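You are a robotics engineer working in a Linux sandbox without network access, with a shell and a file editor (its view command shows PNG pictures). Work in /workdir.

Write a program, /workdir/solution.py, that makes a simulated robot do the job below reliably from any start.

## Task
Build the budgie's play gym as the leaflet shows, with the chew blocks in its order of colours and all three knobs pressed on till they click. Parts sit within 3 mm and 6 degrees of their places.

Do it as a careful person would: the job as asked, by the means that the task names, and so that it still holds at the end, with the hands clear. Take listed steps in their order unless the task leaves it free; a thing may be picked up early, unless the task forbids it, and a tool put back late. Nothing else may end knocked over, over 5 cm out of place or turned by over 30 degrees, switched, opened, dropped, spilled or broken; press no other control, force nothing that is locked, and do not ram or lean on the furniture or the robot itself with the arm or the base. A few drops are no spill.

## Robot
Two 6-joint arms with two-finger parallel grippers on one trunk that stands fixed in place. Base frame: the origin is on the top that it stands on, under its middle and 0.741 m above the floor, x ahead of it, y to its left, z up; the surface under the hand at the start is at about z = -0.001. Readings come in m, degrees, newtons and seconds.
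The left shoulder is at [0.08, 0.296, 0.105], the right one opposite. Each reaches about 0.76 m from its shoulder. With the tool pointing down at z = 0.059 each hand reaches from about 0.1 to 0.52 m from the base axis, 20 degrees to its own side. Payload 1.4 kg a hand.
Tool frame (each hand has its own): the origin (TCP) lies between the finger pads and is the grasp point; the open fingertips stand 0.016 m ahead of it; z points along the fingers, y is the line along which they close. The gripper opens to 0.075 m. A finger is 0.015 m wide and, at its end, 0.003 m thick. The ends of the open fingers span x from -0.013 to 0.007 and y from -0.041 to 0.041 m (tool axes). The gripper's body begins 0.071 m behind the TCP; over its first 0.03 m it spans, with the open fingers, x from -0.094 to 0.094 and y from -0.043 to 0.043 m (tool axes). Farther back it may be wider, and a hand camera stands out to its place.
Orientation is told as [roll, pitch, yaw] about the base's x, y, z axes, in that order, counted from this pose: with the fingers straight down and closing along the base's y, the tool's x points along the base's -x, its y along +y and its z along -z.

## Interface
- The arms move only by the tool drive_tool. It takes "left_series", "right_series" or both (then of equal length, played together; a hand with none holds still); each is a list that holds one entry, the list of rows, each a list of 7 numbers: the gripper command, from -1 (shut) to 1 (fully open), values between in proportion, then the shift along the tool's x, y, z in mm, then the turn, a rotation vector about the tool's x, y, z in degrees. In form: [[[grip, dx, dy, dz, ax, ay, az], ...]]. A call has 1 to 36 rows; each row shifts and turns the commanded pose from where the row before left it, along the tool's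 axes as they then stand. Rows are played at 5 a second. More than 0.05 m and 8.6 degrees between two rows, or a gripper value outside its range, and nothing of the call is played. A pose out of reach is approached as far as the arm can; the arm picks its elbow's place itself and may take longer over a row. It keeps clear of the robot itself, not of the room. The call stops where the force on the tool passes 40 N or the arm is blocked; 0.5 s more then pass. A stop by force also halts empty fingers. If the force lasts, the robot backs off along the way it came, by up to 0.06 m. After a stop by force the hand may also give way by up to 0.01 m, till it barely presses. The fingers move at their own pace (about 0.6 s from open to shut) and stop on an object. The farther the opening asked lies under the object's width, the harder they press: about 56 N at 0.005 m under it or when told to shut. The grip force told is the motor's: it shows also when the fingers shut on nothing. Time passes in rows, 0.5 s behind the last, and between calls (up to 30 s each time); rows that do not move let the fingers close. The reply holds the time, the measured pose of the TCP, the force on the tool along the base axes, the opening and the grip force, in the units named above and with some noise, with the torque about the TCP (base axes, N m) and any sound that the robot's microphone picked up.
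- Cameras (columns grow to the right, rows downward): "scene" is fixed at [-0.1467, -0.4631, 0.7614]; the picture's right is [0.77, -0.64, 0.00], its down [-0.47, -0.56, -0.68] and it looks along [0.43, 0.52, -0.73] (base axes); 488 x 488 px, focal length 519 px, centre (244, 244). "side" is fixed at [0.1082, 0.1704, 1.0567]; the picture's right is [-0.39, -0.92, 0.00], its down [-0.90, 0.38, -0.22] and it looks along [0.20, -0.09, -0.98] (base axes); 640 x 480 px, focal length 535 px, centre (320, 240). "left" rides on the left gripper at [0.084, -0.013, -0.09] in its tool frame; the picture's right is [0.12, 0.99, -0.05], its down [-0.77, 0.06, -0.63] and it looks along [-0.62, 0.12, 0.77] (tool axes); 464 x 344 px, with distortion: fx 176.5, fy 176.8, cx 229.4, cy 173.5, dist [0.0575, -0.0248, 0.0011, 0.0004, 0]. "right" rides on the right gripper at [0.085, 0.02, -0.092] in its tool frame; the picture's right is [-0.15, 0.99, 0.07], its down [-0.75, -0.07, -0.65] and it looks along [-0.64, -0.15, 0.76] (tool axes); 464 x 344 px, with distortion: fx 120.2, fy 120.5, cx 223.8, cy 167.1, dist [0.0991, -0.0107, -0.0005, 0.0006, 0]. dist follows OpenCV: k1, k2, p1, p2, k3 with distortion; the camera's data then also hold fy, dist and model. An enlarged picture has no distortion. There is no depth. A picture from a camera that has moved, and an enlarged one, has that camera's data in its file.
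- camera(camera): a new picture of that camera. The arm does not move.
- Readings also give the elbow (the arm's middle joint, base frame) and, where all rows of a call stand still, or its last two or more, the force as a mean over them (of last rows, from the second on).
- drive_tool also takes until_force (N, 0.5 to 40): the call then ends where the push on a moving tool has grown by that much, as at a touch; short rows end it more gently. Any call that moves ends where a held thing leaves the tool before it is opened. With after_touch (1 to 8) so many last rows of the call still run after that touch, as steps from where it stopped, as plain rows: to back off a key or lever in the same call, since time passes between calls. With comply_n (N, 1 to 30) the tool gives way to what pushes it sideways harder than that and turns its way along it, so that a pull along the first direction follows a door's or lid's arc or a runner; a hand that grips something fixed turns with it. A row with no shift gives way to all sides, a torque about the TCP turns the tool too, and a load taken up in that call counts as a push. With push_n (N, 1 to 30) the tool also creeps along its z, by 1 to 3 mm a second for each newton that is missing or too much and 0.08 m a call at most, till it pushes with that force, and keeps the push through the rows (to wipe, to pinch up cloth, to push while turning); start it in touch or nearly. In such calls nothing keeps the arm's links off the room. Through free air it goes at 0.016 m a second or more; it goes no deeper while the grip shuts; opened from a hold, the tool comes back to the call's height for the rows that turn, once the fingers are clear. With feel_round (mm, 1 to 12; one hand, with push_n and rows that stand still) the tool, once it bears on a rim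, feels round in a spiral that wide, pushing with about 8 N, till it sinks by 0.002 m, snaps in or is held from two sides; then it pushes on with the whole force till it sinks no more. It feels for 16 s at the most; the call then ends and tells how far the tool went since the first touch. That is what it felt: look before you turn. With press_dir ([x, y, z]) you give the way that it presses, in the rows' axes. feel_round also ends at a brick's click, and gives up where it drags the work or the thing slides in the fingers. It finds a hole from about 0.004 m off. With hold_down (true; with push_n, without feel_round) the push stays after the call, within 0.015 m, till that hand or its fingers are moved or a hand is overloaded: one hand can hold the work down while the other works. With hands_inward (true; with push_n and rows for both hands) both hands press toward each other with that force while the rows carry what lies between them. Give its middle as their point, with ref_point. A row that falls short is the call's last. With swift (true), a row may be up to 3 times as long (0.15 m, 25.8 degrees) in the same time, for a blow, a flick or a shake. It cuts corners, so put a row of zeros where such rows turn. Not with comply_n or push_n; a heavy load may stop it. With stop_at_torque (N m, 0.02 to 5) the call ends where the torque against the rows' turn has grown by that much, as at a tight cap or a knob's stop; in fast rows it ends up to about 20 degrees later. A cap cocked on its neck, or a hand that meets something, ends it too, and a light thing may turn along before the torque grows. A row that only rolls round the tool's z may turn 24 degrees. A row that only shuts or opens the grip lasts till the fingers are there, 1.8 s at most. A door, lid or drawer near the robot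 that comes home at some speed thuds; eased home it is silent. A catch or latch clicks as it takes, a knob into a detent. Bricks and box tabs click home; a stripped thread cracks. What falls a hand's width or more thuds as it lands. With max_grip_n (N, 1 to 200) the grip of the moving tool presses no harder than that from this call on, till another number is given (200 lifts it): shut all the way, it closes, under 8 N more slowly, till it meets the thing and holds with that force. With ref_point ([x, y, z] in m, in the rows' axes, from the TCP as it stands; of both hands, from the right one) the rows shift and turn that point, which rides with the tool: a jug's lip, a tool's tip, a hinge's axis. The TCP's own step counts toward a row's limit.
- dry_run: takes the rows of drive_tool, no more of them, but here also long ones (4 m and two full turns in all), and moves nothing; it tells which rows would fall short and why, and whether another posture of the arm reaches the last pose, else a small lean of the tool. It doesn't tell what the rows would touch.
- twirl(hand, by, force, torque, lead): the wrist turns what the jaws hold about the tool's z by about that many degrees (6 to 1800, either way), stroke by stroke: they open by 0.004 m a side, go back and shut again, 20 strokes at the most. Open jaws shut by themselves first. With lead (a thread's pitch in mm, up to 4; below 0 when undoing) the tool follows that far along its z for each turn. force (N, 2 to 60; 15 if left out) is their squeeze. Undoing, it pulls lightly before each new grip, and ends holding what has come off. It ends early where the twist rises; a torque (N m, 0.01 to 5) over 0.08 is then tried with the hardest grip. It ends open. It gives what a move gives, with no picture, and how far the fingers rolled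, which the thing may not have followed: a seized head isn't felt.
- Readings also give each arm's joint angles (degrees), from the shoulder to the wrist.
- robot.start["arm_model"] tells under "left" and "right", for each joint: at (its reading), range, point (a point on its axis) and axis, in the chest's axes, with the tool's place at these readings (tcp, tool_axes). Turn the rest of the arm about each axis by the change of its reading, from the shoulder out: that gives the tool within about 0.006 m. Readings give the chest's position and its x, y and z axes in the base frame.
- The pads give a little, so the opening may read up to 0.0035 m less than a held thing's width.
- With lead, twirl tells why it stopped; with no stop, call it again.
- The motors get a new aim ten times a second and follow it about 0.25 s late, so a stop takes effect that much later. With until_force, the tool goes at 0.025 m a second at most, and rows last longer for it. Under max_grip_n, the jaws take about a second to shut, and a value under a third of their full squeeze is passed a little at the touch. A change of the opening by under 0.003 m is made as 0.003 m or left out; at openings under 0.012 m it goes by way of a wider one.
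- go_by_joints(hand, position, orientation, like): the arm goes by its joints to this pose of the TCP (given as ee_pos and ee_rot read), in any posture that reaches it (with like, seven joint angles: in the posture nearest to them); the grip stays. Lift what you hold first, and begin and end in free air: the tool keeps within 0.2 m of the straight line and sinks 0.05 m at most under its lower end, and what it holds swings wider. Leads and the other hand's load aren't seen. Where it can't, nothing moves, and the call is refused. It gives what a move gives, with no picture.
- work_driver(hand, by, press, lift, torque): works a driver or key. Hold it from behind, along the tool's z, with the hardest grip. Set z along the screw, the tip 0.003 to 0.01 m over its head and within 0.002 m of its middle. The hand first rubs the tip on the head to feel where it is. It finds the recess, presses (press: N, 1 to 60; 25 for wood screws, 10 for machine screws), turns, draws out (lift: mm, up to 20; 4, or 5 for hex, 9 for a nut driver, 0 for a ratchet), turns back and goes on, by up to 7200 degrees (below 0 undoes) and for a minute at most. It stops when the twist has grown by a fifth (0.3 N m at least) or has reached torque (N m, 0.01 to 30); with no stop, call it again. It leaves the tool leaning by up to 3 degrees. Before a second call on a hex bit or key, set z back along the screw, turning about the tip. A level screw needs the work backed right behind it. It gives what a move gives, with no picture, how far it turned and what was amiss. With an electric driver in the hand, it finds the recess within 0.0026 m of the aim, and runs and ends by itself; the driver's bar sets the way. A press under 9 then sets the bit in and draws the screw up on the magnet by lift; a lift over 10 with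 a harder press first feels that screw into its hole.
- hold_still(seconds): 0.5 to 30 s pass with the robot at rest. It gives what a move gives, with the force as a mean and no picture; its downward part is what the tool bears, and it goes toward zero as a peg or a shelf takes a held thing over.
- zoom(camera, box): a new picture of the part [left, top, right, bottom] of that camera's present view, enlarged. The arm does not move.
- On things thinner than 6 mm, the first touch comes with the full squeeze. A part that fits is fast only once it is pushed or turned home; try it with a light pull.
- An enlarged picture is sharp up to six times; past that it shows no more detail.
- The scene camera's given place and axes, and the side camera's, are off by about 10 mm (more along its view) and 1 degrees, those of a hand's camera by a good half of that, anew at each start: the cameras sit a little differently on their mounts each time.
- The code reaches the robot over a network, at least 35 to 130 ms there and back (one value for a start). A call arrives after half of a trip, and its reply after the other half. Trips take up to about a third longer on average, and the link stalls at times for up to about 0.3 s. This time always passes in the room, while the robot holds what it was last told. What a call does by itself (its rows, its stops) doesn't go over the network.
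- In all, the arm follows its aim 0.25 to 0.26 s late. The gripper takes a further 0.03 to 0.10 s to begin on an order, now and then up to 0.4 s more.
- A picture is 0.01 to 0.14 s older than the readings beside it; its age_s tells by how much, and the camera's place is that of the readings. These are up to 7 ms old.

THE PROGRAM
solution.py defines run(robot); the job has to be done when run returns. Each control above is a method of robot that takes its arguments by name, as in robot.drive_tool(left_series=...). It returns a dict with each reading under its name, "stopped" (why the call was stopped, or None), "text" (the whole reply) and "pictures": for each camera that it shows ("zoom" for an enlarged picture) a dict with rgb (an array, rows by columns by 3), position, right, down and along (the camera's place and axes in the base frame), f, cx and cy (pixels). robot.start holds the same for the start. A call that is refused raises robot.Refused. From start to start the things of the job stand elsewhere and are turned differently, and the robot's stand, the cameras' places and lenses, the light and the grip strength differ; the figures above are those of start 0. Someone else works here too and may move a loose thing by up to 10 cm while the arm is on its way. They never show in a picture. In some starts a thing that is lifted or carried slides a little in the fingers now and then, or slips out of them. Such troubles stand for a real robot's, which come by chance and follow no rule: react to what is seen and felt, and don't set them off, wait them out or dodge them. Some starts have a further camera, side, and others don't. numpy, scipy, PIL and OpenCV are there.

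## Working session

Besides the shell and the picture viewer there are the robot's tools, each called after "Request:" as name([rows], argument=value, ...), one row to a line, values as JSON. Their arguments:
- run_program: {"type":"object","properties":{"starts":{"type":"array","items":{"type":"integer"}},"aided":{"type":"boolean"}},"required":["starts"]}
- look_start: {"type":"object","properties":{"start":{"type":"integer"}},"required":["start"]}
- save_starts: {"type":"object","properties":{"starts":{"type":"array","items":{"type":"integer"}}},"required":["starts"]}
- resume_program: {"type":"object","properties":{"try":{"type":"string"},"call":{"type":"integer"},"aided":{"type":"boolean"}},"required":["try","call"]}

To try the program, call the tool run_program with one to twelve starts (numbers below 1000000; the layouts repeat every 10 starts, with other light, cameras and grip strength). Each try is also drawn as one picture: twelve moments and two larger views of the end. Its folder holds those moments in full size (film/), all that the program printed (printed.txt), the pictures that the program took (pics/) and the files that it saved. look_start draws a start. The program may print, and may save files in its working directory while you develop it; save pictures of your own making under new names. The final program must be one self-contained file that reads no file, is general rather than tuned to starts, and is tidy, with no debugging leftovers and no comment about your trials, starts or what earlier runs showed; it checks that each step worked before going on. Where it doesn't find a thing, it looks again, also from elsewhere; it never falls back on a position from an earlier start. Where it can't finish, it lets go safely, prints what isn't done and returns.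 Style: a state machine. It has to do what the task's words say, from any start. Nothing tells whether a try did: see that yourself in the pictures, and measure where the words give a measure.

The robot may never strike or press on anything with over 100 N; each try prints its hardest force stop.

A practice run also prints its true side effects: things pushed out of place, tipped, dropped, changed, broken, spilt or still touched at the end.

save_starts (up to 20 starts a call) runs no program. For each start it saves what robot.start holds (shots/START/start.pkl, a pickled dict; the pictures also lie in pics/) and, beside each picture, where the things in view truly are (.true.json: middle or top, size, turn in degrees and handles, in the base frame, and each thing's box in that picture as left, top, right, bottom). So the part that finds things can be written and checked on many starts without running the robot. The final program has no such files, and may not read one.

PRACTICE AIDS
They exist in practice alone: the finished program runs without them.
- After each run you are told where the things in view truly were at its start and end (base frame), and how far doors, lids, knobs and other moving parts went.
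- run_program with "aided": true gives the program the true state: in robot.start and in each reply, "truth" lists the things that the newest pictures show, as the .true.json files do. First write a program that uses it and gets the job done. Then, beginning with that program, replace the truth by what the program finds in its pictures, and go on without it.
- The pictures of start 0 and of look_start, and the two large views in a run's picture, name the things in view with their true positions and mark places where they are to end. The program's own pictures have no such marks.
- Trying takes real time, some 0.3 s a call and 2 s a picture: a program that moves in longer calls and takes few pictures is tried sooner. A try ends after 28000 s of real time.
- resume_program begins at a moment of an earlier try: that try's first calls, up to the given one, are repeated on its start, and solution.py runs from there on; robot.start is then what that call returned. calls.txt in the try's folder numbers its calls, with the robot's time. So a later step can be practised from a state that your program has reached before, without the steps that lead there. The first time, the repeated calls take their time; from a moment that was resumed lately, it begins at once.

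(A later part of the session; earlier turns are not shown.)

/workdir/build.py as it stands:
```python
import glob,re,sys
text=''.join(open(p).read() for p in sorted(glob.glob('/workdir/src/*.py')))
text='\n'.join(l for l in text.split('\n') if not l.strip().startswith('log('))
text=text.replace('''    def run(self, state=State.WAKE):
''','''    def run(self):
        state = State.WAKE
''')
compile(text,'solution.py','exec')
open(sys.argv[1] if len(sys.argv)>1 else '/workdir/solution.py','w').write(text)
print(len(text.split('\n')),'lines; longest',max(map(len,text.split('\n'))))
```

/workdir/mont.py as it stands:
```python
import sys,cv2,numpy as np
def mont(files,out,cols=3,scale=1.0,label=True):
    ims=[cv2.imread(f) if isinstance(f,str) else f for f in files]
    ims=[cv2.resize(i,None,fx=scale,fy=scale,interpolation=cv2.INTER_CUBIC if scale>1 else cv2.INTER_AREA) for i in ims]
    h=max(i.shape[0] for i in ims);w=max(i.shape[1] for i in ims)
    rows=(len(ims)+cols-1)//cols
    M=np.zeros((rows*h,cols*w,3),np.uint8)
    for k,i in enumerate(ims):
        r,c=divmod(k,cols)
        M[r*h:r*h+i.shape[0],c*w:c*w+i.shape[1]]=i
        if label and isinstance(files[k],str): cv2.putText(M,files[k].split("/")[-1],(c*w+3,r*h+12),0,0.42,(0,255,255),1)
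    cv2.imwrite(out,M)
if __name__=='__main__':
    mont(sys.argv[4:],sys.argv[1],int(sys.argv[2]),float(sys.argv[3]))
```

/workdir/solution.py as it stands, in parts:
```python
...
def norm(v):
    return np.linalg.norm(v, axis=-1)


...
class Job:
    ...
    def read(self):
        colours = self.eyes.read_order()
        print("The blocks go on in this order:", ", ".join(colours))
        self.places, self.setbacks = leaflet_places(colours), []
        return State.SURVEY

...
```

```bash
cd /workdir && grep -n "log\b\|TRUE\|truth\|open(\|pickle\|sys\.\|start [0-9]\|trial\|earlier\|TODO\|debug" solution.py; grep -n "#" solution.py | grep -v -- "-----" | cut -c1-200
```

```text
572:            contrast = 0.5 * np.log(self.tone + 0.04)
1448:        sizes = np.log(areas * (apply(inverse(view.T), places)[:, 2] / view.f) ** 2 * (unit(places - eye) @ view.T[:3, 2]) / thing.kind.patch)
2434:    SET_TRUE = auto()
2613:                return State.SET_TRUE
223:# A piece is (edges, clouds). An edge holds its two ends and the normals of the faces beside it and
224:# serves to find the outline in a picture; the convex hulls of the clouds fill the piece's volume.
468:COLOURS = {  # hue from, to; saturation from, to
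596:    shown: float  # the share of the whole outline that nothing else hides
891:DRAG_BY_LOAD = np.array([0.13, 0.13, 0.13, 0.3, 0.7, 0.7]) * DEG  # for each newton metre
1077:    T: np.ndarray  # the tool's pose on the part
1176:# How loosely a part sits where it belongs.
1348:FOUND = 0.62  # the share of its outline that a thing must show
1349:STEEP = 0.48  # the sine of the flattest line of sight along which a part is looked for
1351:# Where each of the two steps with blocks shows its lower and its upper block on the page: in its list and in its picture.
1648:HOOKED, AT_TIPS, UNHOOKED, PASSING = 3, 4, 5, 7  # stations on the swing's way, counted from its place outward
1900:SIGHTED = {"ladder side": 0.42, "swing": 0.46}  # a plate seen edge-on and shiny wire show less of their outlines than other parts
2419:PATIENCE = 8  # setbacks in a row before the job is given up
```

```bash
cd /workdir && python3 - <<'E'
p='src/a_geom.py'
t=open(p).read()
doc='''"""Builds the budgie's play gym.

Things are found by fitting their outlines to the pictures, and sightings of the board calibrate the arms and cameras.
The state machine at the end of this file reads the leaflet's order of colours, then picks, fits and checks one part
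after another, and looks the finished gym over.
"""

'''
if not t.startswith('"""'): open(p,'w').write(doc+t)
E
python3 build.py && python3 -c "import solution" && cp solution.py old/solution_048.py && rm -rf old/src_048 && cp -r src old/src_048 && md5sum solution.py
```

```text
2661 lines; longest 152
803d865a0dd0d73e61652ed9510dbbec  solution.py
```

Request:
run_program(starts=[310,311,312,313,314,315,316,317,318,319])

```text
start 310: the program ran to its end; ended at 1038 s after 967 calls; force stops 0; side effects: none; picture: runs/048_start310/film.png
truly, at the start (base frame, m): play gym board middle [0.304, 0.16, 0.015], turned -174.0 degrees; swing post middle [0.485, 0.461, 0.103], turned -79.0 degrees; swing post middle [0.47, 0.34, 0.103], turned 99.0 degrees; top beam middle [0.214, 0.35, 0.006], turned 170.0 degrees; yellow swing middle [0.394, -0.272, 0.009], turned -78.0 degrees; ladder side middle [0.422, 0.407, 0.054], turned 83.0 degrees; ladder side middle [0.371, 0.413, 0.054], turned 83.0 degrees; ladder rung middle [0.162, 0.004, 0.006], turned -96.0 degrees; ladder rung middle [0.256, -0.044, 0.006], turned -99.0 degrees; ladder rung middle [0.204, -0.138, 0.006], turned -90.0 degrees; chew post middle [0.477, 0.4, 0.065], turned -113.0 degrees; orange chew block middle [0.447, -0.07, 0.009], turned -83.0 degrees; blue chew block middle [0.345, -0.116, 0.009], turned -23.0 degrees; green chew block middle [0.183, -0.315, 0.009], turned 71.0 degrees; pink chew block middle [0.502, -0.142, 0.009], turned -118.0 degrees; treat cup middle [0.398, -0.167, 0.017], turned -155.0 degrees
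truly, at the end (base frame, m): play gym board middle [0.304, 0.16, 0.015], turned -174.0 degrees; swing post middle [0.285, 0.098, 0.107], turned -139.0 degrees; swing post middle [0.427, 0.114, 0.107], turned 111.0 degrees; top beam middle [0.356, 0.107, 0.189], turned -174.0 degrees; yellow swing middle [0.356, 0.105, 0.147], turned -174.0 degrees; ladder side middle [0.352, 0.231, 0.061], turned -174.0 degrees; ladder side middle [0.359, 0.17, 0.061], turned -174.0 degrees; ladder rung middle [0.319, 0.196, 0.097], turned -174.0 degrees; ladder rung middle [0.391, 0.205, 0.048], turned -174.0 degrees; ladder rung middle [0.355, 0.201, 0.072], turned -174.0 degrees; chew post middle [0.208, 0.103, 0.069], turned -161.0 degrees; orange chew block middle [0.208, 0.104, 0.053], turned 6.0 degrees; blue chew block middle [0.208, 0.104, 0.072], turned 6.0 degrees; green chew block middle [0.208, 0.104, 0.09], turned 6.0 degrees; pink chew block middle [0.208, 0.103, 0.109], turned -84.0 degrees; treat cup middle [0.206, 0.193, 0.035], turned -111.0 degrees
CALIBRATE: a pose was out of reach
The blocks go on in this order: orange, blue, green, pink
The play gym is built.

start 311: the program ran to its end; ended at 985 s after 924 calls; force stops 0; side effects: none; picture: runs/048_start311/film.png
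truly, at the start (base frame, m): play gym board middle [0.39, -0.235, 0.013], turned -69.0 degrees; swing post middle [0.438, 0.143, 0.095], turned 66.0 degrees; swing post middle [0.468, 0.034, 0.095], turned -122.0 degrees; top beam middle [0.144, -0.107, 0.004], turned -23.0 degrees; yellow swing middle [0.548, -0.481, 0.008], turned -52.0 degrees; ladder side middle [0.403, 0.075, 0.05], turned 105.0 degrees; ladder side middle [0.358, 0.062, 0.05], turned 105.0 degrees; ladder rung middle [0.252, -0.38, 0.005], turned -85.0 degrees; ladder rung middle [0.341, -0.453, 0.005], turned -58.0 degrees; ladder rung middle [0.414, -0.547, 0.005], turned -37.0 degrees; chew post middle [0.453, 0.088, 0.059], turned 86.0 degrees; orange chew block middle [0.546, -0.305, 0.007], turned -128.0 degrees; blue chew block middle [0.208, -0.582, 0.007], turned -78.0 degrees; green chew block middle [0.535, -0.372, 0.007], turned -72.0 degrees; pink chew block middle [0.189, -0.334, 0.007], turned 160.0 degrees; treat cup middle [0.406, -0.709, 0.015], turned -165.0 degrees
truly, at the end (base frame, m): play gym board middle [0.39, -0.235, 0.013], turned -69.0 degrees; swing post middle [0.449, -0.237, 0.098], turned 28.0 degrees; swing post middle [0.401, -0.115, 0.098], turned -145.0 degrees; top beam middle [0.425, -0.176, 0.173], turned 111.0 degrees; yellow swing middle [0.425, -0.175, 0.135], turned -69.0 degrees; ladder side middle [0.315, -0.209, 0.055], turned -69.0 degrees; ladder side middle [0.367, -0.189, 0.055], turned -69.0 degrees; ladder rung middle [0.353, -0.23, 0.088], turned -68.0 degrees; ladder rung middle [0.328, -0.168, 0.043], turned -68.0 degrees; ladder rung middle [0.341, -0.2, 0.066], turned -68.0 degrees; chew post middle [0.463, -0.308, 0.063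], turned 76.0 degrees; orange chew block middle [0.463, -0.308, 0.049], turned -161.0 degrees; blue chew block middle [0.463, -0.308, 0.065], turned 20.0 degrees; green chew block middle [0.463, -0.308, 0.082], turned -69.0 degrees; pink chew block middle [0.463, -0.308, 0.099], turned 22.0 degrees; treat cup middle [0.383, -0.33, 0.032], turned -121.0 degrees
The blocks go on in this order: orange, blue, green, pink
The play gym is built.

start 312: the program ran to its end; ended at 1020 s after 974 calls; force stops 0; side effects: none; picture: runs/048_start312/film.png
truly, at the start (base frame, m): play gym board middle [0.247, 0.053, 0.013], turned -121.0 degrees; swing post middle [0.487, 0.243, 0.096], turned 108.0 degrees; swing post middle [0.501, 0.298, 0.096], turned 71.0 degrees; top beam middle [0.236, 0.301, 0.005], turned 133.0 degrees; yellow swing middle [0.403, -0.354, 0.008], turned -99.0 degrees; ladder side middle [0.451, 0.311, 0.05], turned 76.0 degrees; ladder side middle [0.405, 0.323, 0.05], turned 76.0 degrees; ladder rung middle [0.188, -0.157, 0.006], turned -80.0 degrees; ladder rung middle [0.304, -0.188, 0.006], turned -97.0 degrees; ladder rung middle [0.251, -0.254, 0.006], turned -78.0 degrees; chew post middle [0.516, 0.353, 0.06], turned 151.0 degrees; blue chew block middle [0.447, -0.146, 0.008], turned -107.0 degrees; orange chew block middle [0.43, -0.061, 0.008], turned 71.0 degrees; green chew block middle [0.346, -0.106, 0.008], turned 110.0 degrees; pink chew block middle [0.05, -0.109, 0.008], turned -100.0 degrees; treat cup middle [0.318, -0.311, 0.015], turned -110.0 degrees
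truly, at the end (base frame, m): play gym board middle [0.247, 0.053, 0.013], turned -121.0 degrees; swing post middle [0.351, 0.117, 0.099], turned 91.0 degrees; swing post middle [0.282, 0.004, 0.099], turned 25.0 degrees; top beam middle [0.316, 0.061, 0.175], turned -121.0 degrees; yellow swing middle [0.317, 0.061, 0.136], turned -121.0 degrees; ladder side middle [0.223, 0.129, 0.056], turned -121.0 degrees; ladder side middle [0.271, 0.099, 0.056], turned -121.0 degrees; ladder rung middle [0.247, 0.114, 0.067], turned -121.0 degrees; ladder rung middle [0.264, 0.143, 0.044], turned -121.0 degrees; ladder rung middle [0.229, 0.085, 0.089], turned 59.0 degrees; chew post middle [0.234, -0.05, 0.064], turned 103.0 degrees; blue chew block middle [0.235, -0.05, 0.049], turned -122.0 degrees; orange chew block middle [0.234, -0.05, 0.066], turned 58.0 degrees; green chew block middle [0.234, -0.05, 0.083], turned 147.0 degrees; pink chew block middle [0.234, -0.05, 0.1], turned 148.0 degrees; treat cup middle [0.167, 0.0, 0.032], turned -37.0 degrees
The blocks go on in this order: blue, orange, green, pink
The play gym is built.

start 313: the program ran to its end; ended at 1006 s after 966 calls; force stops 0; side effects: none; picture: runs/048_start313/film.png
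truly, at the start (base frame, m): play gym board middle [0.349, 0.093, 0.007], turned -106.0 degrees; swing post middle [0.55, 0.273, 0.099], turned -58.0 degrees; swing post middle [0.567, 0.334, 0.099], turned 131.0 degrees; top beam middle [0.329, 0.441, -0.003], turned 154.0 degrees; yellow swing middle [0.379, -0.319, 0.001], turned -123.0 degrees; ladder side middle [0.511, 0.35, 0.048], turned 75.0 degrees; ladder side middle [0.46, 0.364, 0.048], turned 75.0 degrees; ladder rung middle [0.161, 0.037, -0.002], turned -90.0 degrees; ladder rung middle [0.293, -0.122, -0.002], turned -106.0 degrees; ladder rung middle [0.287, -0.186, -0.002], turned -93.0 degrees; chew post middle [0.584, 0.396, 0.059], turned 7.0 degrees; blue chew block middle [0.181, 0.112, 0.0], turned 104.0 degrees; orange chew block middle [0.24, -0.318, 0.0], turned 58.0 degrees; green chew block middle [0.299, -0.253, 0.0], turned -96.0 degrees; pink chew block middle [0.49, 0.062, 0.0], turned -105.0 degrees; treat cup middle [0.514, 0.152, 0.009], turned 24.0 degrees
truly, at the end (base frame, m): play gym board middle [0.349, 0.093, 0.007], turned -106.0 degrees; swing post middle [0.442, 0.192, 0.103], turned -74.0 degrees; swing post middle [0.401, 0.05, 0.103], turned 100.0 degrees; top beam middle [0.421, 0.121, 0.188], turned 74.0 degrees; yellow swing middle [0.421, 0.121, 0.144], turned -106.0 degrees; ladder side middle [0.3, 0.167, 0.054], turned -106.0 degrees; ladder side middle [0.361, 0.15, 0.054], turned -106.0 degrees; ladder rung middle [0.329, 0.158, 0.067], turned 74.0 degrees; ladder rung middle [0.34, 0.195, 0.041], turned -106.0 degrees; ladder rung middle [0.319, 0.122, 0.092], turned -106.0 degrees; chew post middle [0.365, -0.022, 0.063], turned -25.0 degrees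; blue chew block middle [0.365, -0.022, 0.047], turned 163.0 degrees; orange chew block middle [0.366, -0.022, 0.066], turned 73.0 degrees; green chew block middle [0.365, -0.021, 0.085], turned -17.0 degrees; pink chew block middle [0.365, -0.022, 0.104], turned -107.0 degrees; treat cup middle [0.278, 0.013, 0.028], turned -7.0 degrees
The blocks go on in this order: blue, orange, green, pink
The play gym is built.

start 314: the program ran to its end; ended at 1351 s after 742 calls; force stops 0; side effects: none; picture: runs/048_start314/film.png
truly, at the start (base frame, m): play gym board middle [0.36, 0.182, 0.009], turned -116.0 degrees; swing post middle [0.59, 0.502, 0.096], turned 13.0 degrees; swing post middle [0.564, 0.448, 0.096], turned 25.0 degrees; top beam middle [0.519, 0.202, 0.0], turned 85.0 degrees; yellow swing middle [0.359, -0.195, 0.003], turned -76.0 degrees; ladder side middle [0.514, 0.472, 0.048], turned 64.0 degrees; ladder side middle [0.469, 0.493, 0.048], turned 64.0 degrees; ladder rung middle [0.282, -0.005, 0.0], turned -97.0 degrees; ladder rung middle [0.256, -0.042, 0.0], turned -117.0 degrees; ladder rung middle [0.24, -0.089, 0.0], turned -95.0 degrees; chew post middle [0.538, 0.394, 0.058], turned 115.0 degrees; blue chew block middle [0.443, -0.081, 0.003], turned -137.0 degrees; orange chew block middle [0.345, -0.081, 0.003], turned 157.0 degrees; green chew block middle [0.464, 0.083, 0.003], turned 153.0 degrees; pink chew block middle [0.501, -0.151, 0.003], turned 70.0 degrees; treat cup middle [0.134, 0.158, 0.011], turned -12.0 degrees
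truly, at the end (base frame, m): play gym board middle [0.36, 0.182, 0.009], turned -116.0 degrees; swing post middle [0.59, 0.502, 0.096], turned 13.0 degrees; swing post middle [0.564, 0.448, 0.096], turned 25.0 degrees; top beam middle [0.519, 0.202, 0.0], turned 85.0 degrees; yellow swing middle [0.359, -0.195, 0.003], turned -76.0 degrees; ladder side middle [0.38, 0.233, 0.054], turned -116.0 degrees; ladder side middle [0.451, 0.366, 0.009], turned -3.0 degrees; ladder rung middle [0.282, -0.005, 0.0], turned -97.0 degrees; ladder rung middle [0.256, -0.042, 0.0], turned -117.0 degrees; ladder rung middle [0.24, -0.089, 0.0], turned -95.0 degrees; chew post middle [0.538, 0.394, 0.058], turned 115.0 degrees; blue chew block middle [0.443, -0.081, 0.003], turned -137.0 degrees; orange chew block middle [0.345, -0.081, 0.003], turned 157.0 degrees; green chew block middle [0.464, 0.083, 0.003], turned 153.0 degrees; pink chew block middle [0.501, -0.151, 0.003], turned 70.0 degrees; treat cup middle [0.134, 0.158, 0.011], turned -12.0 degrees
The blocks go on in this order: blue, orange, green, pink
FIT: the ladder side is not where it was
SURVEY: no ladder side is to be found
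SURVEY: no ladder side is to be found
SURVEY: no ladder side is to be found
SURVEY: no ladder side is to be found
SURVEY: no ladder side is to be found
SURVEY: no ladder side is to be found
SURVEY: no ladder side is to be found
SURVEY: no ladder side is to be found
SURVEY: no ladder side is to be found
Not done: ladder side, rung, rung, rung, chew post, cup, block, block, block, block, purple knob, swing post, swing post, beam, red knob, red knob, swing

start 315: the program ran to its end; ended at 1169 s after 1028 calls; force stops 0; side effects: none; picture: runs/048_start315/film.png
truly, at the start (base frame, m): play gym board middle [0.224, 0.109, 0.004], turned 168.0 degrees; swing post middle [0.544, 0.472, 0.087], turned -89.0 degrees; swing post middle [0.531, 0.36, 0.087], turned -73.0 degrees; top beam middle [0.23, 0.423, -0.004], turned 159.0 degrees; yellow swing middle [0.441, -0.232, 0.0], turned -97.0 degrees; ladder side middle [0.486, 0.422, 0.041], turned 83.0 degrees; ladder side middle [0.439, 0.427, 0.041], turned 83.0 degrees; ladder rung middle [0.268, -0.032, -0.003], turned -110.0 degrees; ladder rung middle [0.216, -0.082, -0.003], turned -81.0 degrees; ladder rung middle [0.209, -0.188, -0.003], turned -124.0 degrees; chew post middle [0.538, 0.416, 0.051], turned -11.0 degrees; orange chew block middle [0.562, -0.127, -0.001], turned -85.0 degrees; blue chew block middle [0.309, -0.155, -0.001], turned -163.0 degrees; green chew block middle [0.384, -0.139, -0.001], turned 82.0 degrees; pink chew block middle [0.49, -0.114, -0.001], turned 156.0 degrees; treat cup middle [0.121, -0.044, 0.006], turned -56.0 degrees
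truly, at the end (base frame, m): play gym board middle [0.225, 0.109, 0.004], turned 169.0 degrees; swing post middle [0.191, 0.06, 0.091], turned -168.0 degrees; swing post middle [0.32, 0.033, 0.091], turned -93.0 degrees; top beam middle [0.256, 0.047, 0.166], turned 169.0 degrees; yellow swing middle [0.256, 0.046, 0.127], turned 169.0 degrees; ladder side middle [0.287, 0.158, 0.047], turned 168.0 degrees; ladder side middle [0.276, 0.102, 0.047], turned 168.0 degrees; ladder rung middle [0.315, 0.123, 0.035], turned 168.0 degrees; ladder rung middle [0.282, 0.13, 0.058], turned 169.0 degrees; ladder rung middle [0.249, 0.138, 0.081], turned -12.0 degrees; chew post middle [0.123, 0.086, 0.055], turned -48.0 degrees; orange chew block middle [0.123, 0.086, 0.04], turned 79.0 degrees; blue chew block middle [0.123, 0.086, 0.057], turned -101.0 degrees; green chew block middle [0.124, 0.086, 0.074], turned 169.0 degrees; pink chew block middle [0.124, 0.085, 0.092], turned 169.0 degrees; treat cup middle [0.147, 0.166, 0.023], turned -94.0 degrees
The blocks go on in this order: orange, blue, green, pink
PICK: the rung is not where it was
The play gym is built.

start 316: the program ran to its end; ended at 1144 s after 1014 calls; force stops 0; side effects: none; picture: runs/048_start316/film.png
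truly, at the start (base frame, m): play gym board middle [0.334, -0.186, 0.009], turned -96.0 degrees; swing post middle [0.447, 0.118, 0.099], turned 134.0 degrees; swing post middle [0.435, -0.005, 0.099], turned -57.0 degrees; top beam middle [0.1, -0.066, 0.0], turned 111.0 degrees; yellow swing middle [0.462, -0.593, 0.004], turned -132.0 degrees; ladder side middle [0.385, 0.062, 0.049], turned 84.0 degrees; ladder side middle [0.334, 0.067, 0.049], turned 84.0 degrees; ladder rung middle [0.257, -0.405, 0.001], turned -88.0 degrees; ladder rung middle [0.34, -0.456, 0.001], turned -84.0 degrees; ladder rung middle [0.355, -0.489, 0.001], turned -77.0 degrees; chew post middle [0.441, 0.057, 0.06], turned 123.0 degrees; orange chew block middle [0.647, -0.497, 0.003], turned -158.0 degrees; blue chew block middle [0.463, -0.139, 0.003], turned 100.0 degrees; green chew block middle [0.182, -0.217, 0.003], turned 171.0 degrees; pink chew block middle [0.434, -0.428, 0.003], turned -130.0 degrees; treat cup middle [0.246, -0.522, 0.011], turned 18.0 degrees
truly, at the end (base frame, m): play gym board middle [0.334, -0.186, 0.009], turned -96.0 degrees; swing post middle [0.391, -0.217, 0.103], turned 89.0 degrees; swing post middle [0.406, -0.075, 0.103], turned -58.0 degrees; top beam middle [0.398, -0.146, 0.185], turned 84.0 degrees; yellow swing middle [0.4, -0.144, 0.143], turned -96.0 degrees; ladder side middle [0.275, -0.123, 0.056], turned -96.0 degrees; ladder side middle [0.336, -0.129, 0.056], turned -96.0 degrees; ladder rung middle [0.31, -0.089, 0.043], turned -97.0 degrees; ladder rung middle [0.302, -0.163, 0.092], turned 84.0 degrees; ladder rung middle [0.305, -0.126, 0.067], turned -96.0 degrees; chew post middle [0.369, -0.293, 0.064], turned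 122.0 degrees; orange chew block middle [0.369, -0.292, 0.048], turned 174.0 degrees; blue chew block middle [0.369, -0.293, 0.067], turned -6.0 degrees; green chew block middle [0.369, -0.292, 0.085], turned 174.0 degrees; pink chew block middle [0.369, -0.292, 0.104], turned -96.0 degrees; treat cup middle [0.28, -0.275, 0.03], turned 57.0 degrees
The blocks go on in this order: orange, blue, green, pink
PICK: the rung is not where it was
PICK: the block has moved
The play gym is built.

start 317: the program ran to its end; ended at 1074 s after 973 calls; force stops 0; side effects: none; picture: runs/048_start317/film.png
truly, at the start (base frame, m): play gym board middle [0.344, 0.089, 0.013], turned -103.0 degrees; swing post middle [0.519, 0.313, 0.099], turned -146.0 degrees; swing post middle [0.493, 0.259, 0.099], turned 129.0 degrees; top beam middle [0.203, 0.303, 0.004], turned -84.0 degrees; yellow swing middle [0.388, -0.318, 0.008], turned -64.0 degrees; ladder side middle [0.47, 0.337, 0.052], turned 64.0 degrees; ladder side middle [0.426, 0.359, 0.052], turned 64.0 degrees; ladder rung middle [0.309, -0.102, 0.005], turned -126.0 degrees; ladder rung middle [0.25, -0.14, 0.005], turned -92.0 degrees; ladder rung middle [0.264, -0.192, 0.005], turned -99.0 degrees; chew post middle [0.545, 0.367, 0.062], turned 59.0 degrees; orange chew block middle [0.395, -0.175, 0.007], turned -122.0 degrees; blue chew block middle [0.023, -0.086, 0.007], turned 116.0 degrees; green chew block middle [0.25, -0.244, 0.007], turned 44.0 degrees; pink chew block middle [0.166, 0.01, 0.007], turned 124.0 degrees; treat cup middle [0.146, -0.148, 0.015], turned 8.0 degrees
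truly, at the end (base frame, m): play gym board middle [0.344, 0.089, 0.013], turned -103.0 degrees; swing post middle [0.395, 0.053, 0.103], turned 167.0 degrees; swing post middle [0.425, 0.188, 0.103], turned 128.0 degrees; top beam middle [0.41, 0.12, 0.183], turned 77.0 degrees; yellow swing middle [0.411, 0.121, 0.142], turned -103.0 degrees; ladder side middle [0.295, 0.156, 0.058], turned -103.0 degrees; ladder side middle [0.352, 0.143, 0.058], turned -103.0 degrees; ladder rung middle [0.317, 0.115, 0.093], turned -103.0 degrees; ladder rung middle [0.331, 0.184, 0.045], turned -103.0 degrees; ladder rung middle [0.323, 0.15, 0.069], turned -103.0 degrees; chew post middle [0.366, -0.017, 0.066], turned 43.0 degrees; orange chew block middle [0.366, -0.017, 0.051], turned -101.0 degrees; blue chew block middle [0.367, -0.018, 0.069], turned 78.0 degrees; green chew block middle [0.366, -0.017, 0.087], turned 79.0 degrees; pink chew block middle [0.366, -0.017, 0.104], turned 168.0 degrees; treat cup middle [0.283, 0.01, 0.033], turned 22.0 degrees
The blocks go on in this order: orange, blue, green, pink
The play gym is built.

start 318: the program ran to its end; ended at 995 s after 967 calls; force stops 0; side effects: none; picture: runs/048_start318/film.png
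truly, at the start (base frame, m): play gym board middle [0.376, 0.131, 0.014], turned -109.0 degrees; swing post middle [0.477, 0.358, 0.098], turned -45.0 degrees; swing post middle [0.453, 0.305, 0.098], turned 82.0 degrees; top beam middle [0.202, 0.283, 0.005], turned -129.0 degrees; yellow swing middle [0.43, -0.293, 0.009], turned -119.0 degrees; ladder side middle [0.429, 0.38, 0.052], turned 65.0 degrees; ladder side middle [0.385, 0.4, 0.052], turned 65.0 degrees; ladder rung middle [0.21, -0.039, 0.006], turned -87.0 degrees; ladder rung middle [0.302, -0.099, 0.006], turned -99.0 degrees; ladder rung middle [0.201, -0.177, 0.006], turned -124.0 degrees; chew post middle [0.502, 0.411, 0.062], turned -128.0 degrees; orange chew block middle [0.544, -0.131, 0.008], turned 16.0 degrees; blue chew block middle [0.189, 0.178, 0.008], turned 110.0 degrees; green chew block middle [0.295, -0.202, 0.008], turned -179.0 degrees; pink chew block middle [0.303, -0.3, 0.008], turned -96.0 degrees; treat cup middle [0.091, 0.045, 0.016], turned 130.0 degrees
truly, at the end (base frame, m): play gym board middle [0.376, 0.131, 0.014], turned -109.0 degrees; swing post middle [0.421, 0.089, 0.102], turned -83.0 degrees; swing post middle [0.465, 0.218, 0.102], turned 41.0 degrees; top beam middle [0.443, 0.154, 0.18], turned 71.0 degrees; yellow swing middle [0.444, 0.154, 0.14], turned -109.0 degrees; ladder side middle [0.334, 0.201, 0.058], turned -109.0 degrees; ladder side middle [0.389, 0.182, 0.058], turned -109.0 degrees; ladder rung middle [0.373, 0.225, 0.045], turned -110.0 degrees; ladder rung middle [0.351, 0.158, 0.092], turned -109.0 degrees; ladder rung middle [0.362, 0.191, 0.069], turned -109.0 degrees; chew post middle [0.385, 0.025, 0.065], turned -142.0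 degrees; orange chew block middle [0.385, 0.025, 0.051], turned 69.0 degrees; blue chew block middle [0.385, 0.025, 0.068], turned 69.0 degrees; green chew block middle [0.385, 0.025, 0.086], turned -110.0 degrees; pink chew block middle [0.385, 0.025, 0.103], turned -109.0 degrees; treat cup middle [0.307, 0.06, 0.033], turned 119.0 degrees
The blocks go on in this order: orange, blue, green, pink
PICK: the block is not where it was
The play gym is built.

start 319: the program ran to its end; ended at 1160 s after 1103 calls; force stops 0; side effects: none; picture: runs/048_start319/film.png
truly, at the start (base frame, m): play gym board middle [0.247, -0.117, 0.01], turned -173.0 degrees; swing post middle [0.432, 0.19, 0.098], turned -8.0 degrees; swing post middle [0.462, 0.071, 0.098], turned 52.0 degrees; top beam middle [0.129, 0.114, 0.0], turned 179.0 degrees; yellow swing middle [0.464, -0.497, 0.004], turned -130.0 degrees; ladder side middle [0.392, 0.117, 0.049], turned 104.0 degrees; ladder side middle [0.343, 0.104, 0.049], turned 104.0 degrees; ladder rung middle [0.289, -0.27, 0.001], turned -91.0 degrees; ladder rung middle [0.307, -0.375, 0.001], turned -106.0 degrees; ladder rung middle [0.371, -0.437, 0.001], turned -90.0 degrees; chew post middle [0.447, 0.13, 0.06], turned -175.0 degrees; blue chew block middle [0.262, -0.47, 0.004], turned 86.0 degrees; orange chew block middle [0.242, -0.388, 0.004], turned 135.0 degrees; green chew block middle [0.154, -0.582, 0.004], turned 88.0 degrees; pink chew block middle [0.394, -0.605, 0.004], turned -110.0 degrees; treat cup middle [0.139, -0.453, 0.012], turned -79.0 degrees
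truly, at the end (base frame, m): play gym board middle [0.247, -0.117, 0.01], turned -173.0 degrees; swing post middle [0.229, -0.179, 0.102], turned -56.0 degrees; swing post middle [0.371, -0.161, 0.102], turned 44.0 degrees; top beam middle [0.3, -0.17, 0.184], turned -173.0 degrees; yellow swing middle [0.298, -0.171, 0.142], turned -173.0 degrees; ladder side middle [0.295, -0.045, 0.056], turned -173.0 degrees; ladder side middle [0.302, -0.106, 0.056], turned -173.0 degrees; ladder rung middle [0.299, -0.075, 0.067], turned 7.0 degrees; ladder rung middle [0.335, -0.071, 0.043], turned 7.0 degrees; ladder rung middle [0.262, -0.08, 0.092], turned 7.0 degrees; chew post middle [0.151, -0.175, 0.064], turned 87.0 degrees; blue chew block middle [0.151, -0.175, 0.048], turned 96.0 degrees; orange chew block middle [0.151, -0.174, 0.067], turned -174.0 degrees; green chew block middle [0.151, -0.175, 0.085], turned -173.0 degrees; pink chew block middle [0.151, -0.175, 0.103], turned -83.0 degrees; treat cup middle [0.148, -0.085, 0.03], turned -2.0 degrees
The blocks go on in this order: blue, orange, green, pink
The play gym is built.
```

View /workdir/runs/048_start314/film.png

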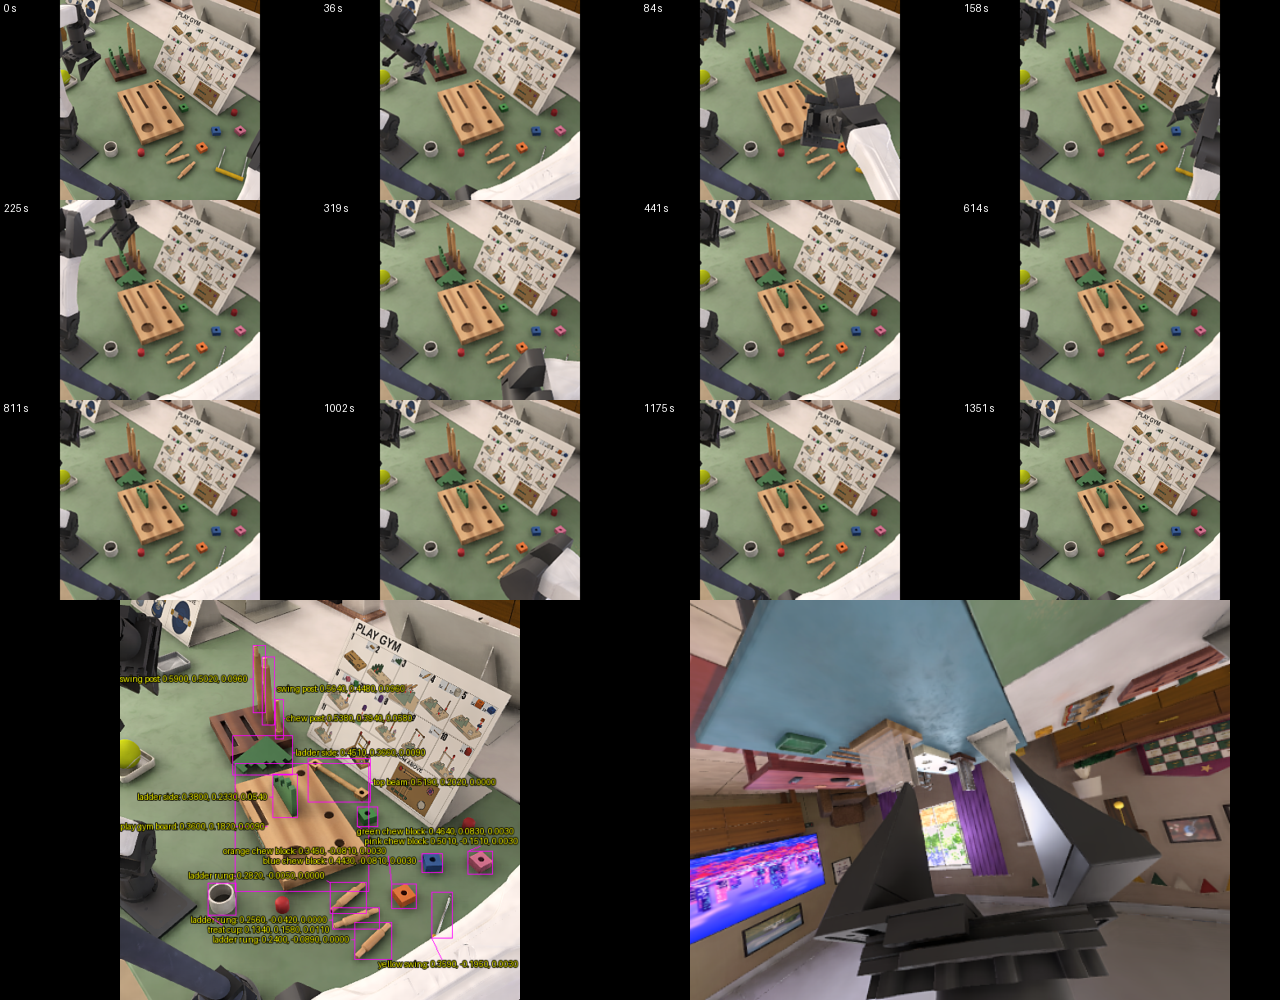

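```bash
cd /workdir && ls runs/048_start314 runs/048_start314/film; ls runs/048_start314/pics | wc -l; cat pm.py; cat cs.sh; grep -n -i "thud\|heard\|left the" runs/048_start314/calls.txt | head; sed -n 200,206p runs/048_start314/calls.txt | cut -c1-250
```

```text
runs/048_start314:
calls.txt
film
film.png
pics
printed.txt
solution.py

runs/048_start314/film:
00_0s.png
01_36s.png
02_84s.png
03_158s.png
04_225s.png
05_319s.png
06_441s.png
07_614s.png
08_811s.png
09_1002s.png
10_1175s.png
11_1351s.png
834
import sys,glob,cv2,os
from mont import mont
r,c,s=sys.argv[1:4];d='runs/'+r
calls=[int(l.split()[0]) for l in open(d+'/calls.txt') if l.split()[-1]=='zoom']
pics=sorted(glob.glob(d+'/pics/*_zoom.png'),key=lambda p:int(os.path.basename(p).split('_')[0]))
assert len(calls)==len(pics),(len(calls),len(pics))
m=dict(zip(calls,pics));ims=[]
for i in sys.argv[4:]:
    if int(i) in m:
        im=cv2.imread(m[int(i)]);im=cv2.resize(im,None,fx=344/im.shape[0],fy=344/im.shape[0],interpolation=cv2.INTER_AREA);cv2.putText(im,i,(3,22),0,.8,(0,255,255),2);ims.append(im)
mont(ims,'v/a.png',int(c),float(s))
#!/bin/bash
# cs.sh run t0 t1 : compact call list
awk -v a=$2 -v b=$3 '$2>=a&&$2<=b{k=substr($4,1,1); if(k!=p){printf " %s%s@%d",k,$1,$2} p=k} END{print ""}' runs/$1/calls.txt
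200 345.0 s drive_tool
201 345.1 s zoom
202 345.2 s zoom
203 348.3 s drive_tool
204 348.4 s zoom
205 348.5 s zoom
206 350.4 s drive_tool
```

```bash
cd /workdir && md5sum solution.py old/solution_048.py && python3 - <<'E'
import numpy as np
R={310:(-174,[.285,.098],[.427,.114],[.356,.107],[.356,.105],[6,6,6,-84]),
311:(-69,[.449,-.237],[.401,-.115],[.425,-.176],[.425,-.175],[-161,20,-69,22]),
312:(-121,[.351,.117],[.282,.004],[.316,.061],[.317,.061],[-122,58,147,148]),
313:(-106,[.442,.192],[.401,.05],[.421,.121],[.421,.121],[163,73,-17,-107]),
315:(169,[.191,.06],[.32,.033],[.256,.047],[.256,.046],[79,-101,169,169]),
316:(-96,[.391,-.217],[.406,-.075],[.398,-.146],[.4,-.144],[174,-6,174,-96]),
317:(-103,[.395,.053],[.425,.188],[.41,.12],[.411,.121],[-101,78,79,168]),
318:(-109,[.421,.089],[.465,.218],[.443,.154],[.444,.154],[69,69,-110,-109]),
319:(-173,[.229,-.179],[.371,-.161],[.3,-.17],[.298,-.171],[96,-174,-173,-83])}
for k,(y,a,b,beam,sw,bl) in R.items():
    m=(np.array(a)+b)/2
    print(k,'beam %.1f swing %.1f mm'%(1e3*np.linalg.norm(beam-m),1e3*np.linalg.norm(sw-m)),'blocks',[(x-y+45)%90-45 for x in bl])
import cv2,glob
from mont import mont
ims=[]
for k in R:
    im=cv2.imread(sorted(glob.glob('runs/048_start%d/film/*.png'%k))[-1]);cv2.putText(im,str(k),(5,25),0,.9,(0,255,255),2);ims.append(im)
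mont(ims,'v/a.png',3,1.0)
E
```

```text
803d865a0dd0d73e61652ed9510dbbec  solution.py
803d865a0dd0d73e61652ed9510dbbec  old/solution_048.py
310 beam 1.0 swing 1.0 mm blocks [0, 0, 0, 0]
311 beam 0.0 swing 1.0 mm blocks [-2, -1, 0, 1]
312 beam 0.7 swing 0.7 mm blocks [-1, -1, -2, -1]
313 beam 0.5 swing 0.5 mm blocks [-1, -1, -1, -1]
315 beam 0.7 swing 0.7 mm blocks [0, 0, 0, 0]
316 beam 0.5 swing 2.5 mm blocks [0, 0, 0, 0]
317 beam 0.5 swing 1.1 mm blocks [2, 1, 2, 1]
318 beam 0.5 swing 1.1 mm blocks [-2, -2, -1, 0]
319 beam 0.0 swing 2.2 mm blocks [-1, -1, 0, 0]
```

View /workdir/v/a.png

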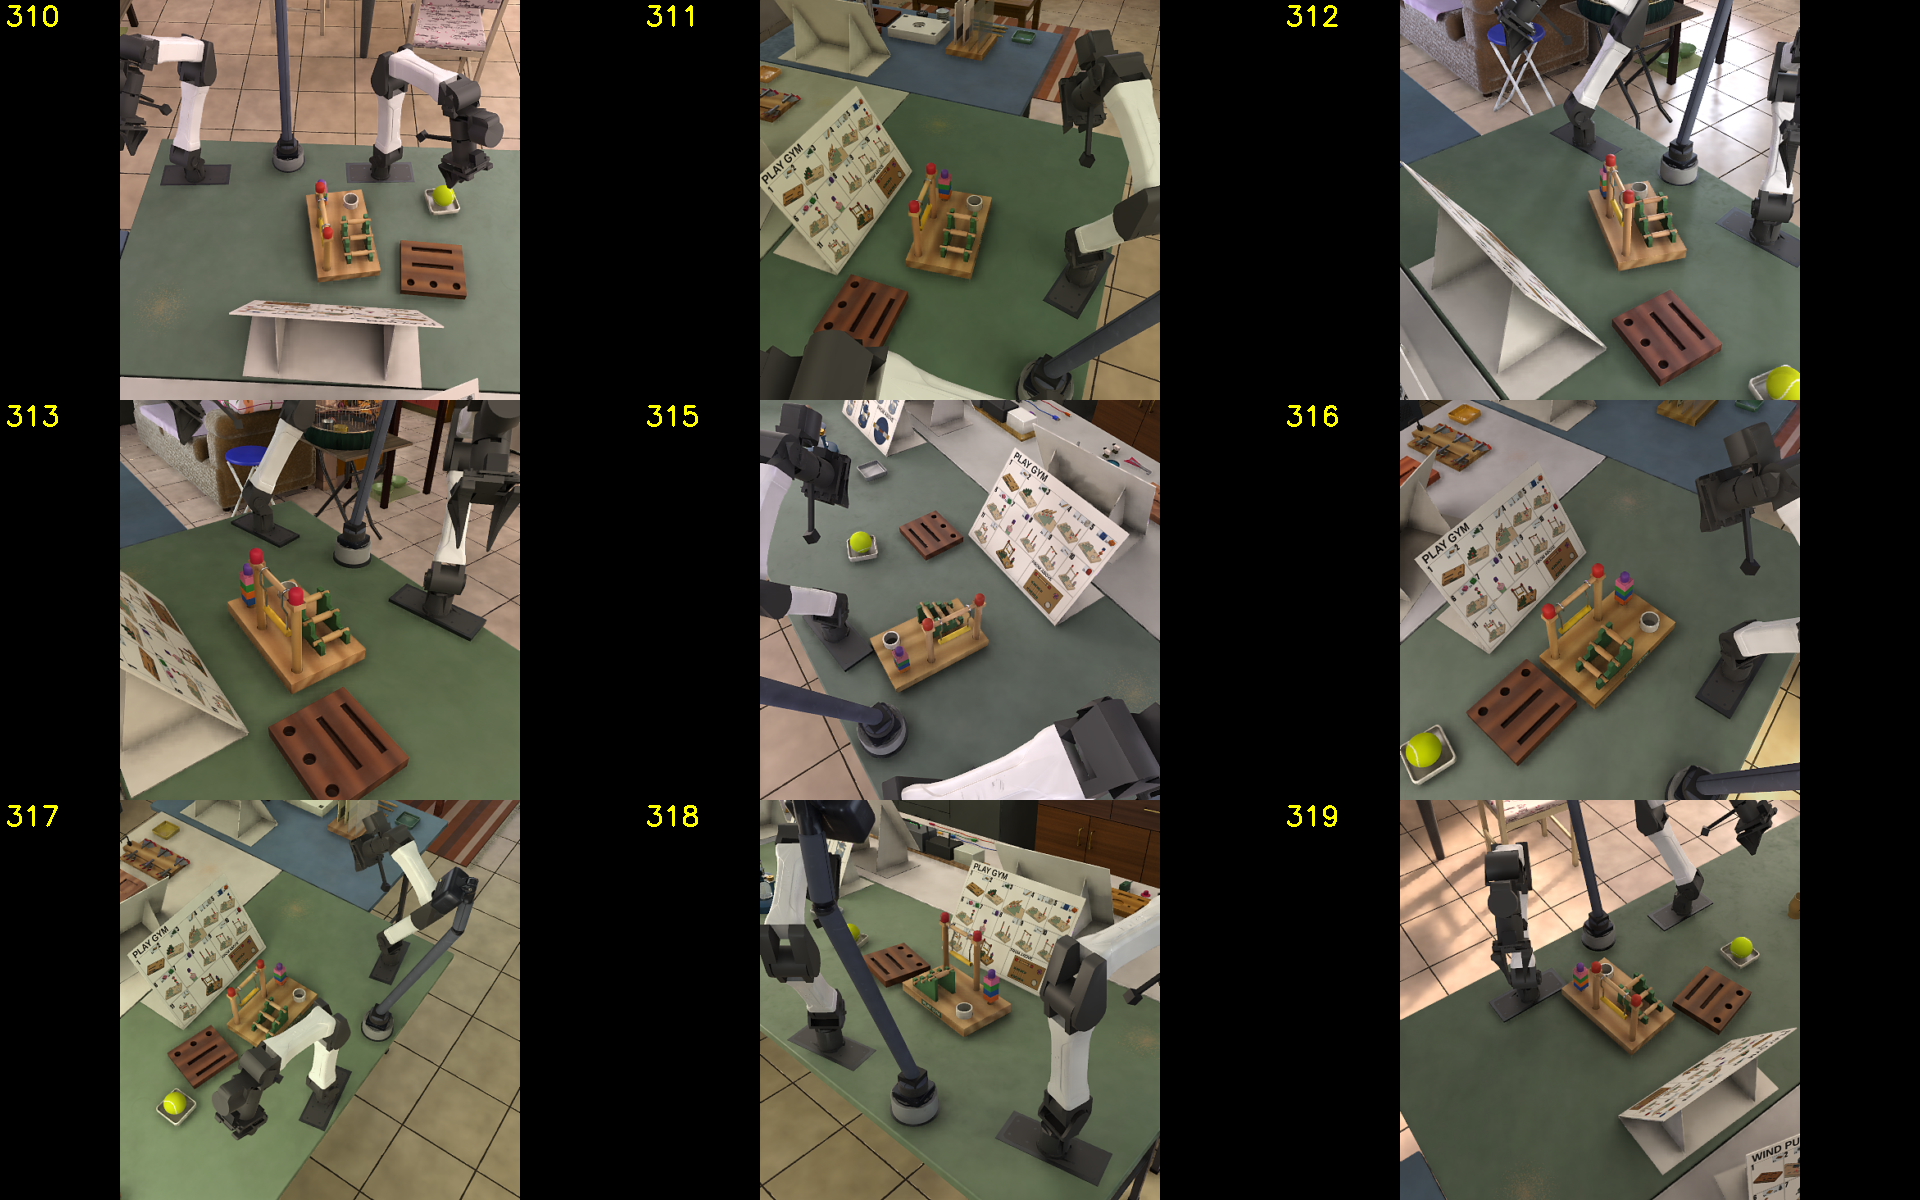

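```bash
cd /workdir && ./cs.sh 048_start314 200 260 && cat lib.py off.py ckpt.py | head -70
```

```text
 z117@200 d130@207 z131@207 d133@210 z134@210 d136@212 z141@217 d142@222 g143@223 d144@224 z148@231 d150@235 z151@235 d153@238 z154@238 d159@248 z160@248 d162@255 z163@255
import glob as _g
for _f in sorted(_g.glob('/workdir/src/*.py')): exec(compile(open(_f).read(),_f,'exec'))
import pickle,time,sys,json
np.set_printoptions(precision=2,suppress=True,linewidth=170)
import os
os.environ["OMP_NUM_THREADS"]=os.environ["OPENBLAS_NUM_THREADS"]="1"
exec(open('/workdir/lib.py').read())
from mont import mont
import glob,os,pickle,json,sys,time
class Fake:
    def __init__(s,st):
        s.start=dict(pickle.load(open('/workdir/shots/0/start.pkl','rb')));s.start['pictures']=st['lenses']
exec(open('/workdir/ckpt.py').read())
def log(*a): print(*a)
def TRUE(p): return ''
def load(d,f='out'):
    st=pickle.load(open(f'/workdir/runs/{d}/{f}.pkl','rb'))[0]
    return restore(Job(Fake(st)),st)
def pic(f):
    p=json.load(open(f.replace('.png','.json')));p['rgb']=cv2.imread(f)[:,:,::-1].copy();return p
def overlay(view,bodies,others=()):
    im=view.rgb[:,:,::-1].copy()
    for b in bodies:
        if b.T is None: continue
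        for p in outline(view,b,others,count=160).pixels: cv2.circle(im,tuple(np.rint(p*8).astype(int)),6,(255,255,0),-1,cv2.LINE_AA,3)
    return im

def state(job):
    w=job.world;ix=w.things.index
    return dict(known=job.rig.known,sightings=job.rig.sightings,scale=w.scale,rest=w.rest,lenses=job.eyes.lenses,
        things=[(t.name,t.colour,t.T,None if t.base is None else ix(t.base),*([(t.seat.leeway,ix(t.seat.parent),t.seat.mean)] if t.seat else [])) for t in w.things],
        arms={h:{k:v for k,v in a.__dict__.items() if k not in('robot','rig','held','reply')} for h,a in job.arms.items()},
        job=dict(order=[p.colour for p in job.places if p.colour],placed=[ix(p.part) if p.part else None for p in job.places]))
def restore(job,st):
    job.rig.known=st['known'];job.rig.sightings=st['sightings'];job.world.rescale();w=job.world
    for t,(n,c,T,b,*more) in zip(w.things,st['things']):
        t.T=T;t.base=None if b is None else w.things[b]
    for t,(n,c,T,b,*more) in zip(w.things,st['things']):
        if t.base: t.seat=Link(t,more[0][0],w.things[more[0][1]],more[0][2]) if more else Link(t,leeway((1.5,1.5,.5),1),t.base)
    for t in w.riders(w.rack): t.stall=t.seat
    for h,a in job.arms.items(): a.__dict__.update(st['arms'][h])
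    job.eyes.lenses=st['lenses'];job.eyes.fixed=[c for c in FIXED_CAMERAS if c in st['lenses']];job.eyes.frames={c:Frame(None) for c in st['lenses']}
    job.eyes.rack_known=True;job.eyes.palettes={c:palette_of(p) for c,p in st['lenses'].items()};w.rest=st.get('rest',w.rest)
    job.places=leaflet_places(st['job']['order']);job.order=st['job']['order']
    for p,i in zip(job.places,st['job'].get('placed',())): p.part=None if i is None else w.things[i]
    return job
```

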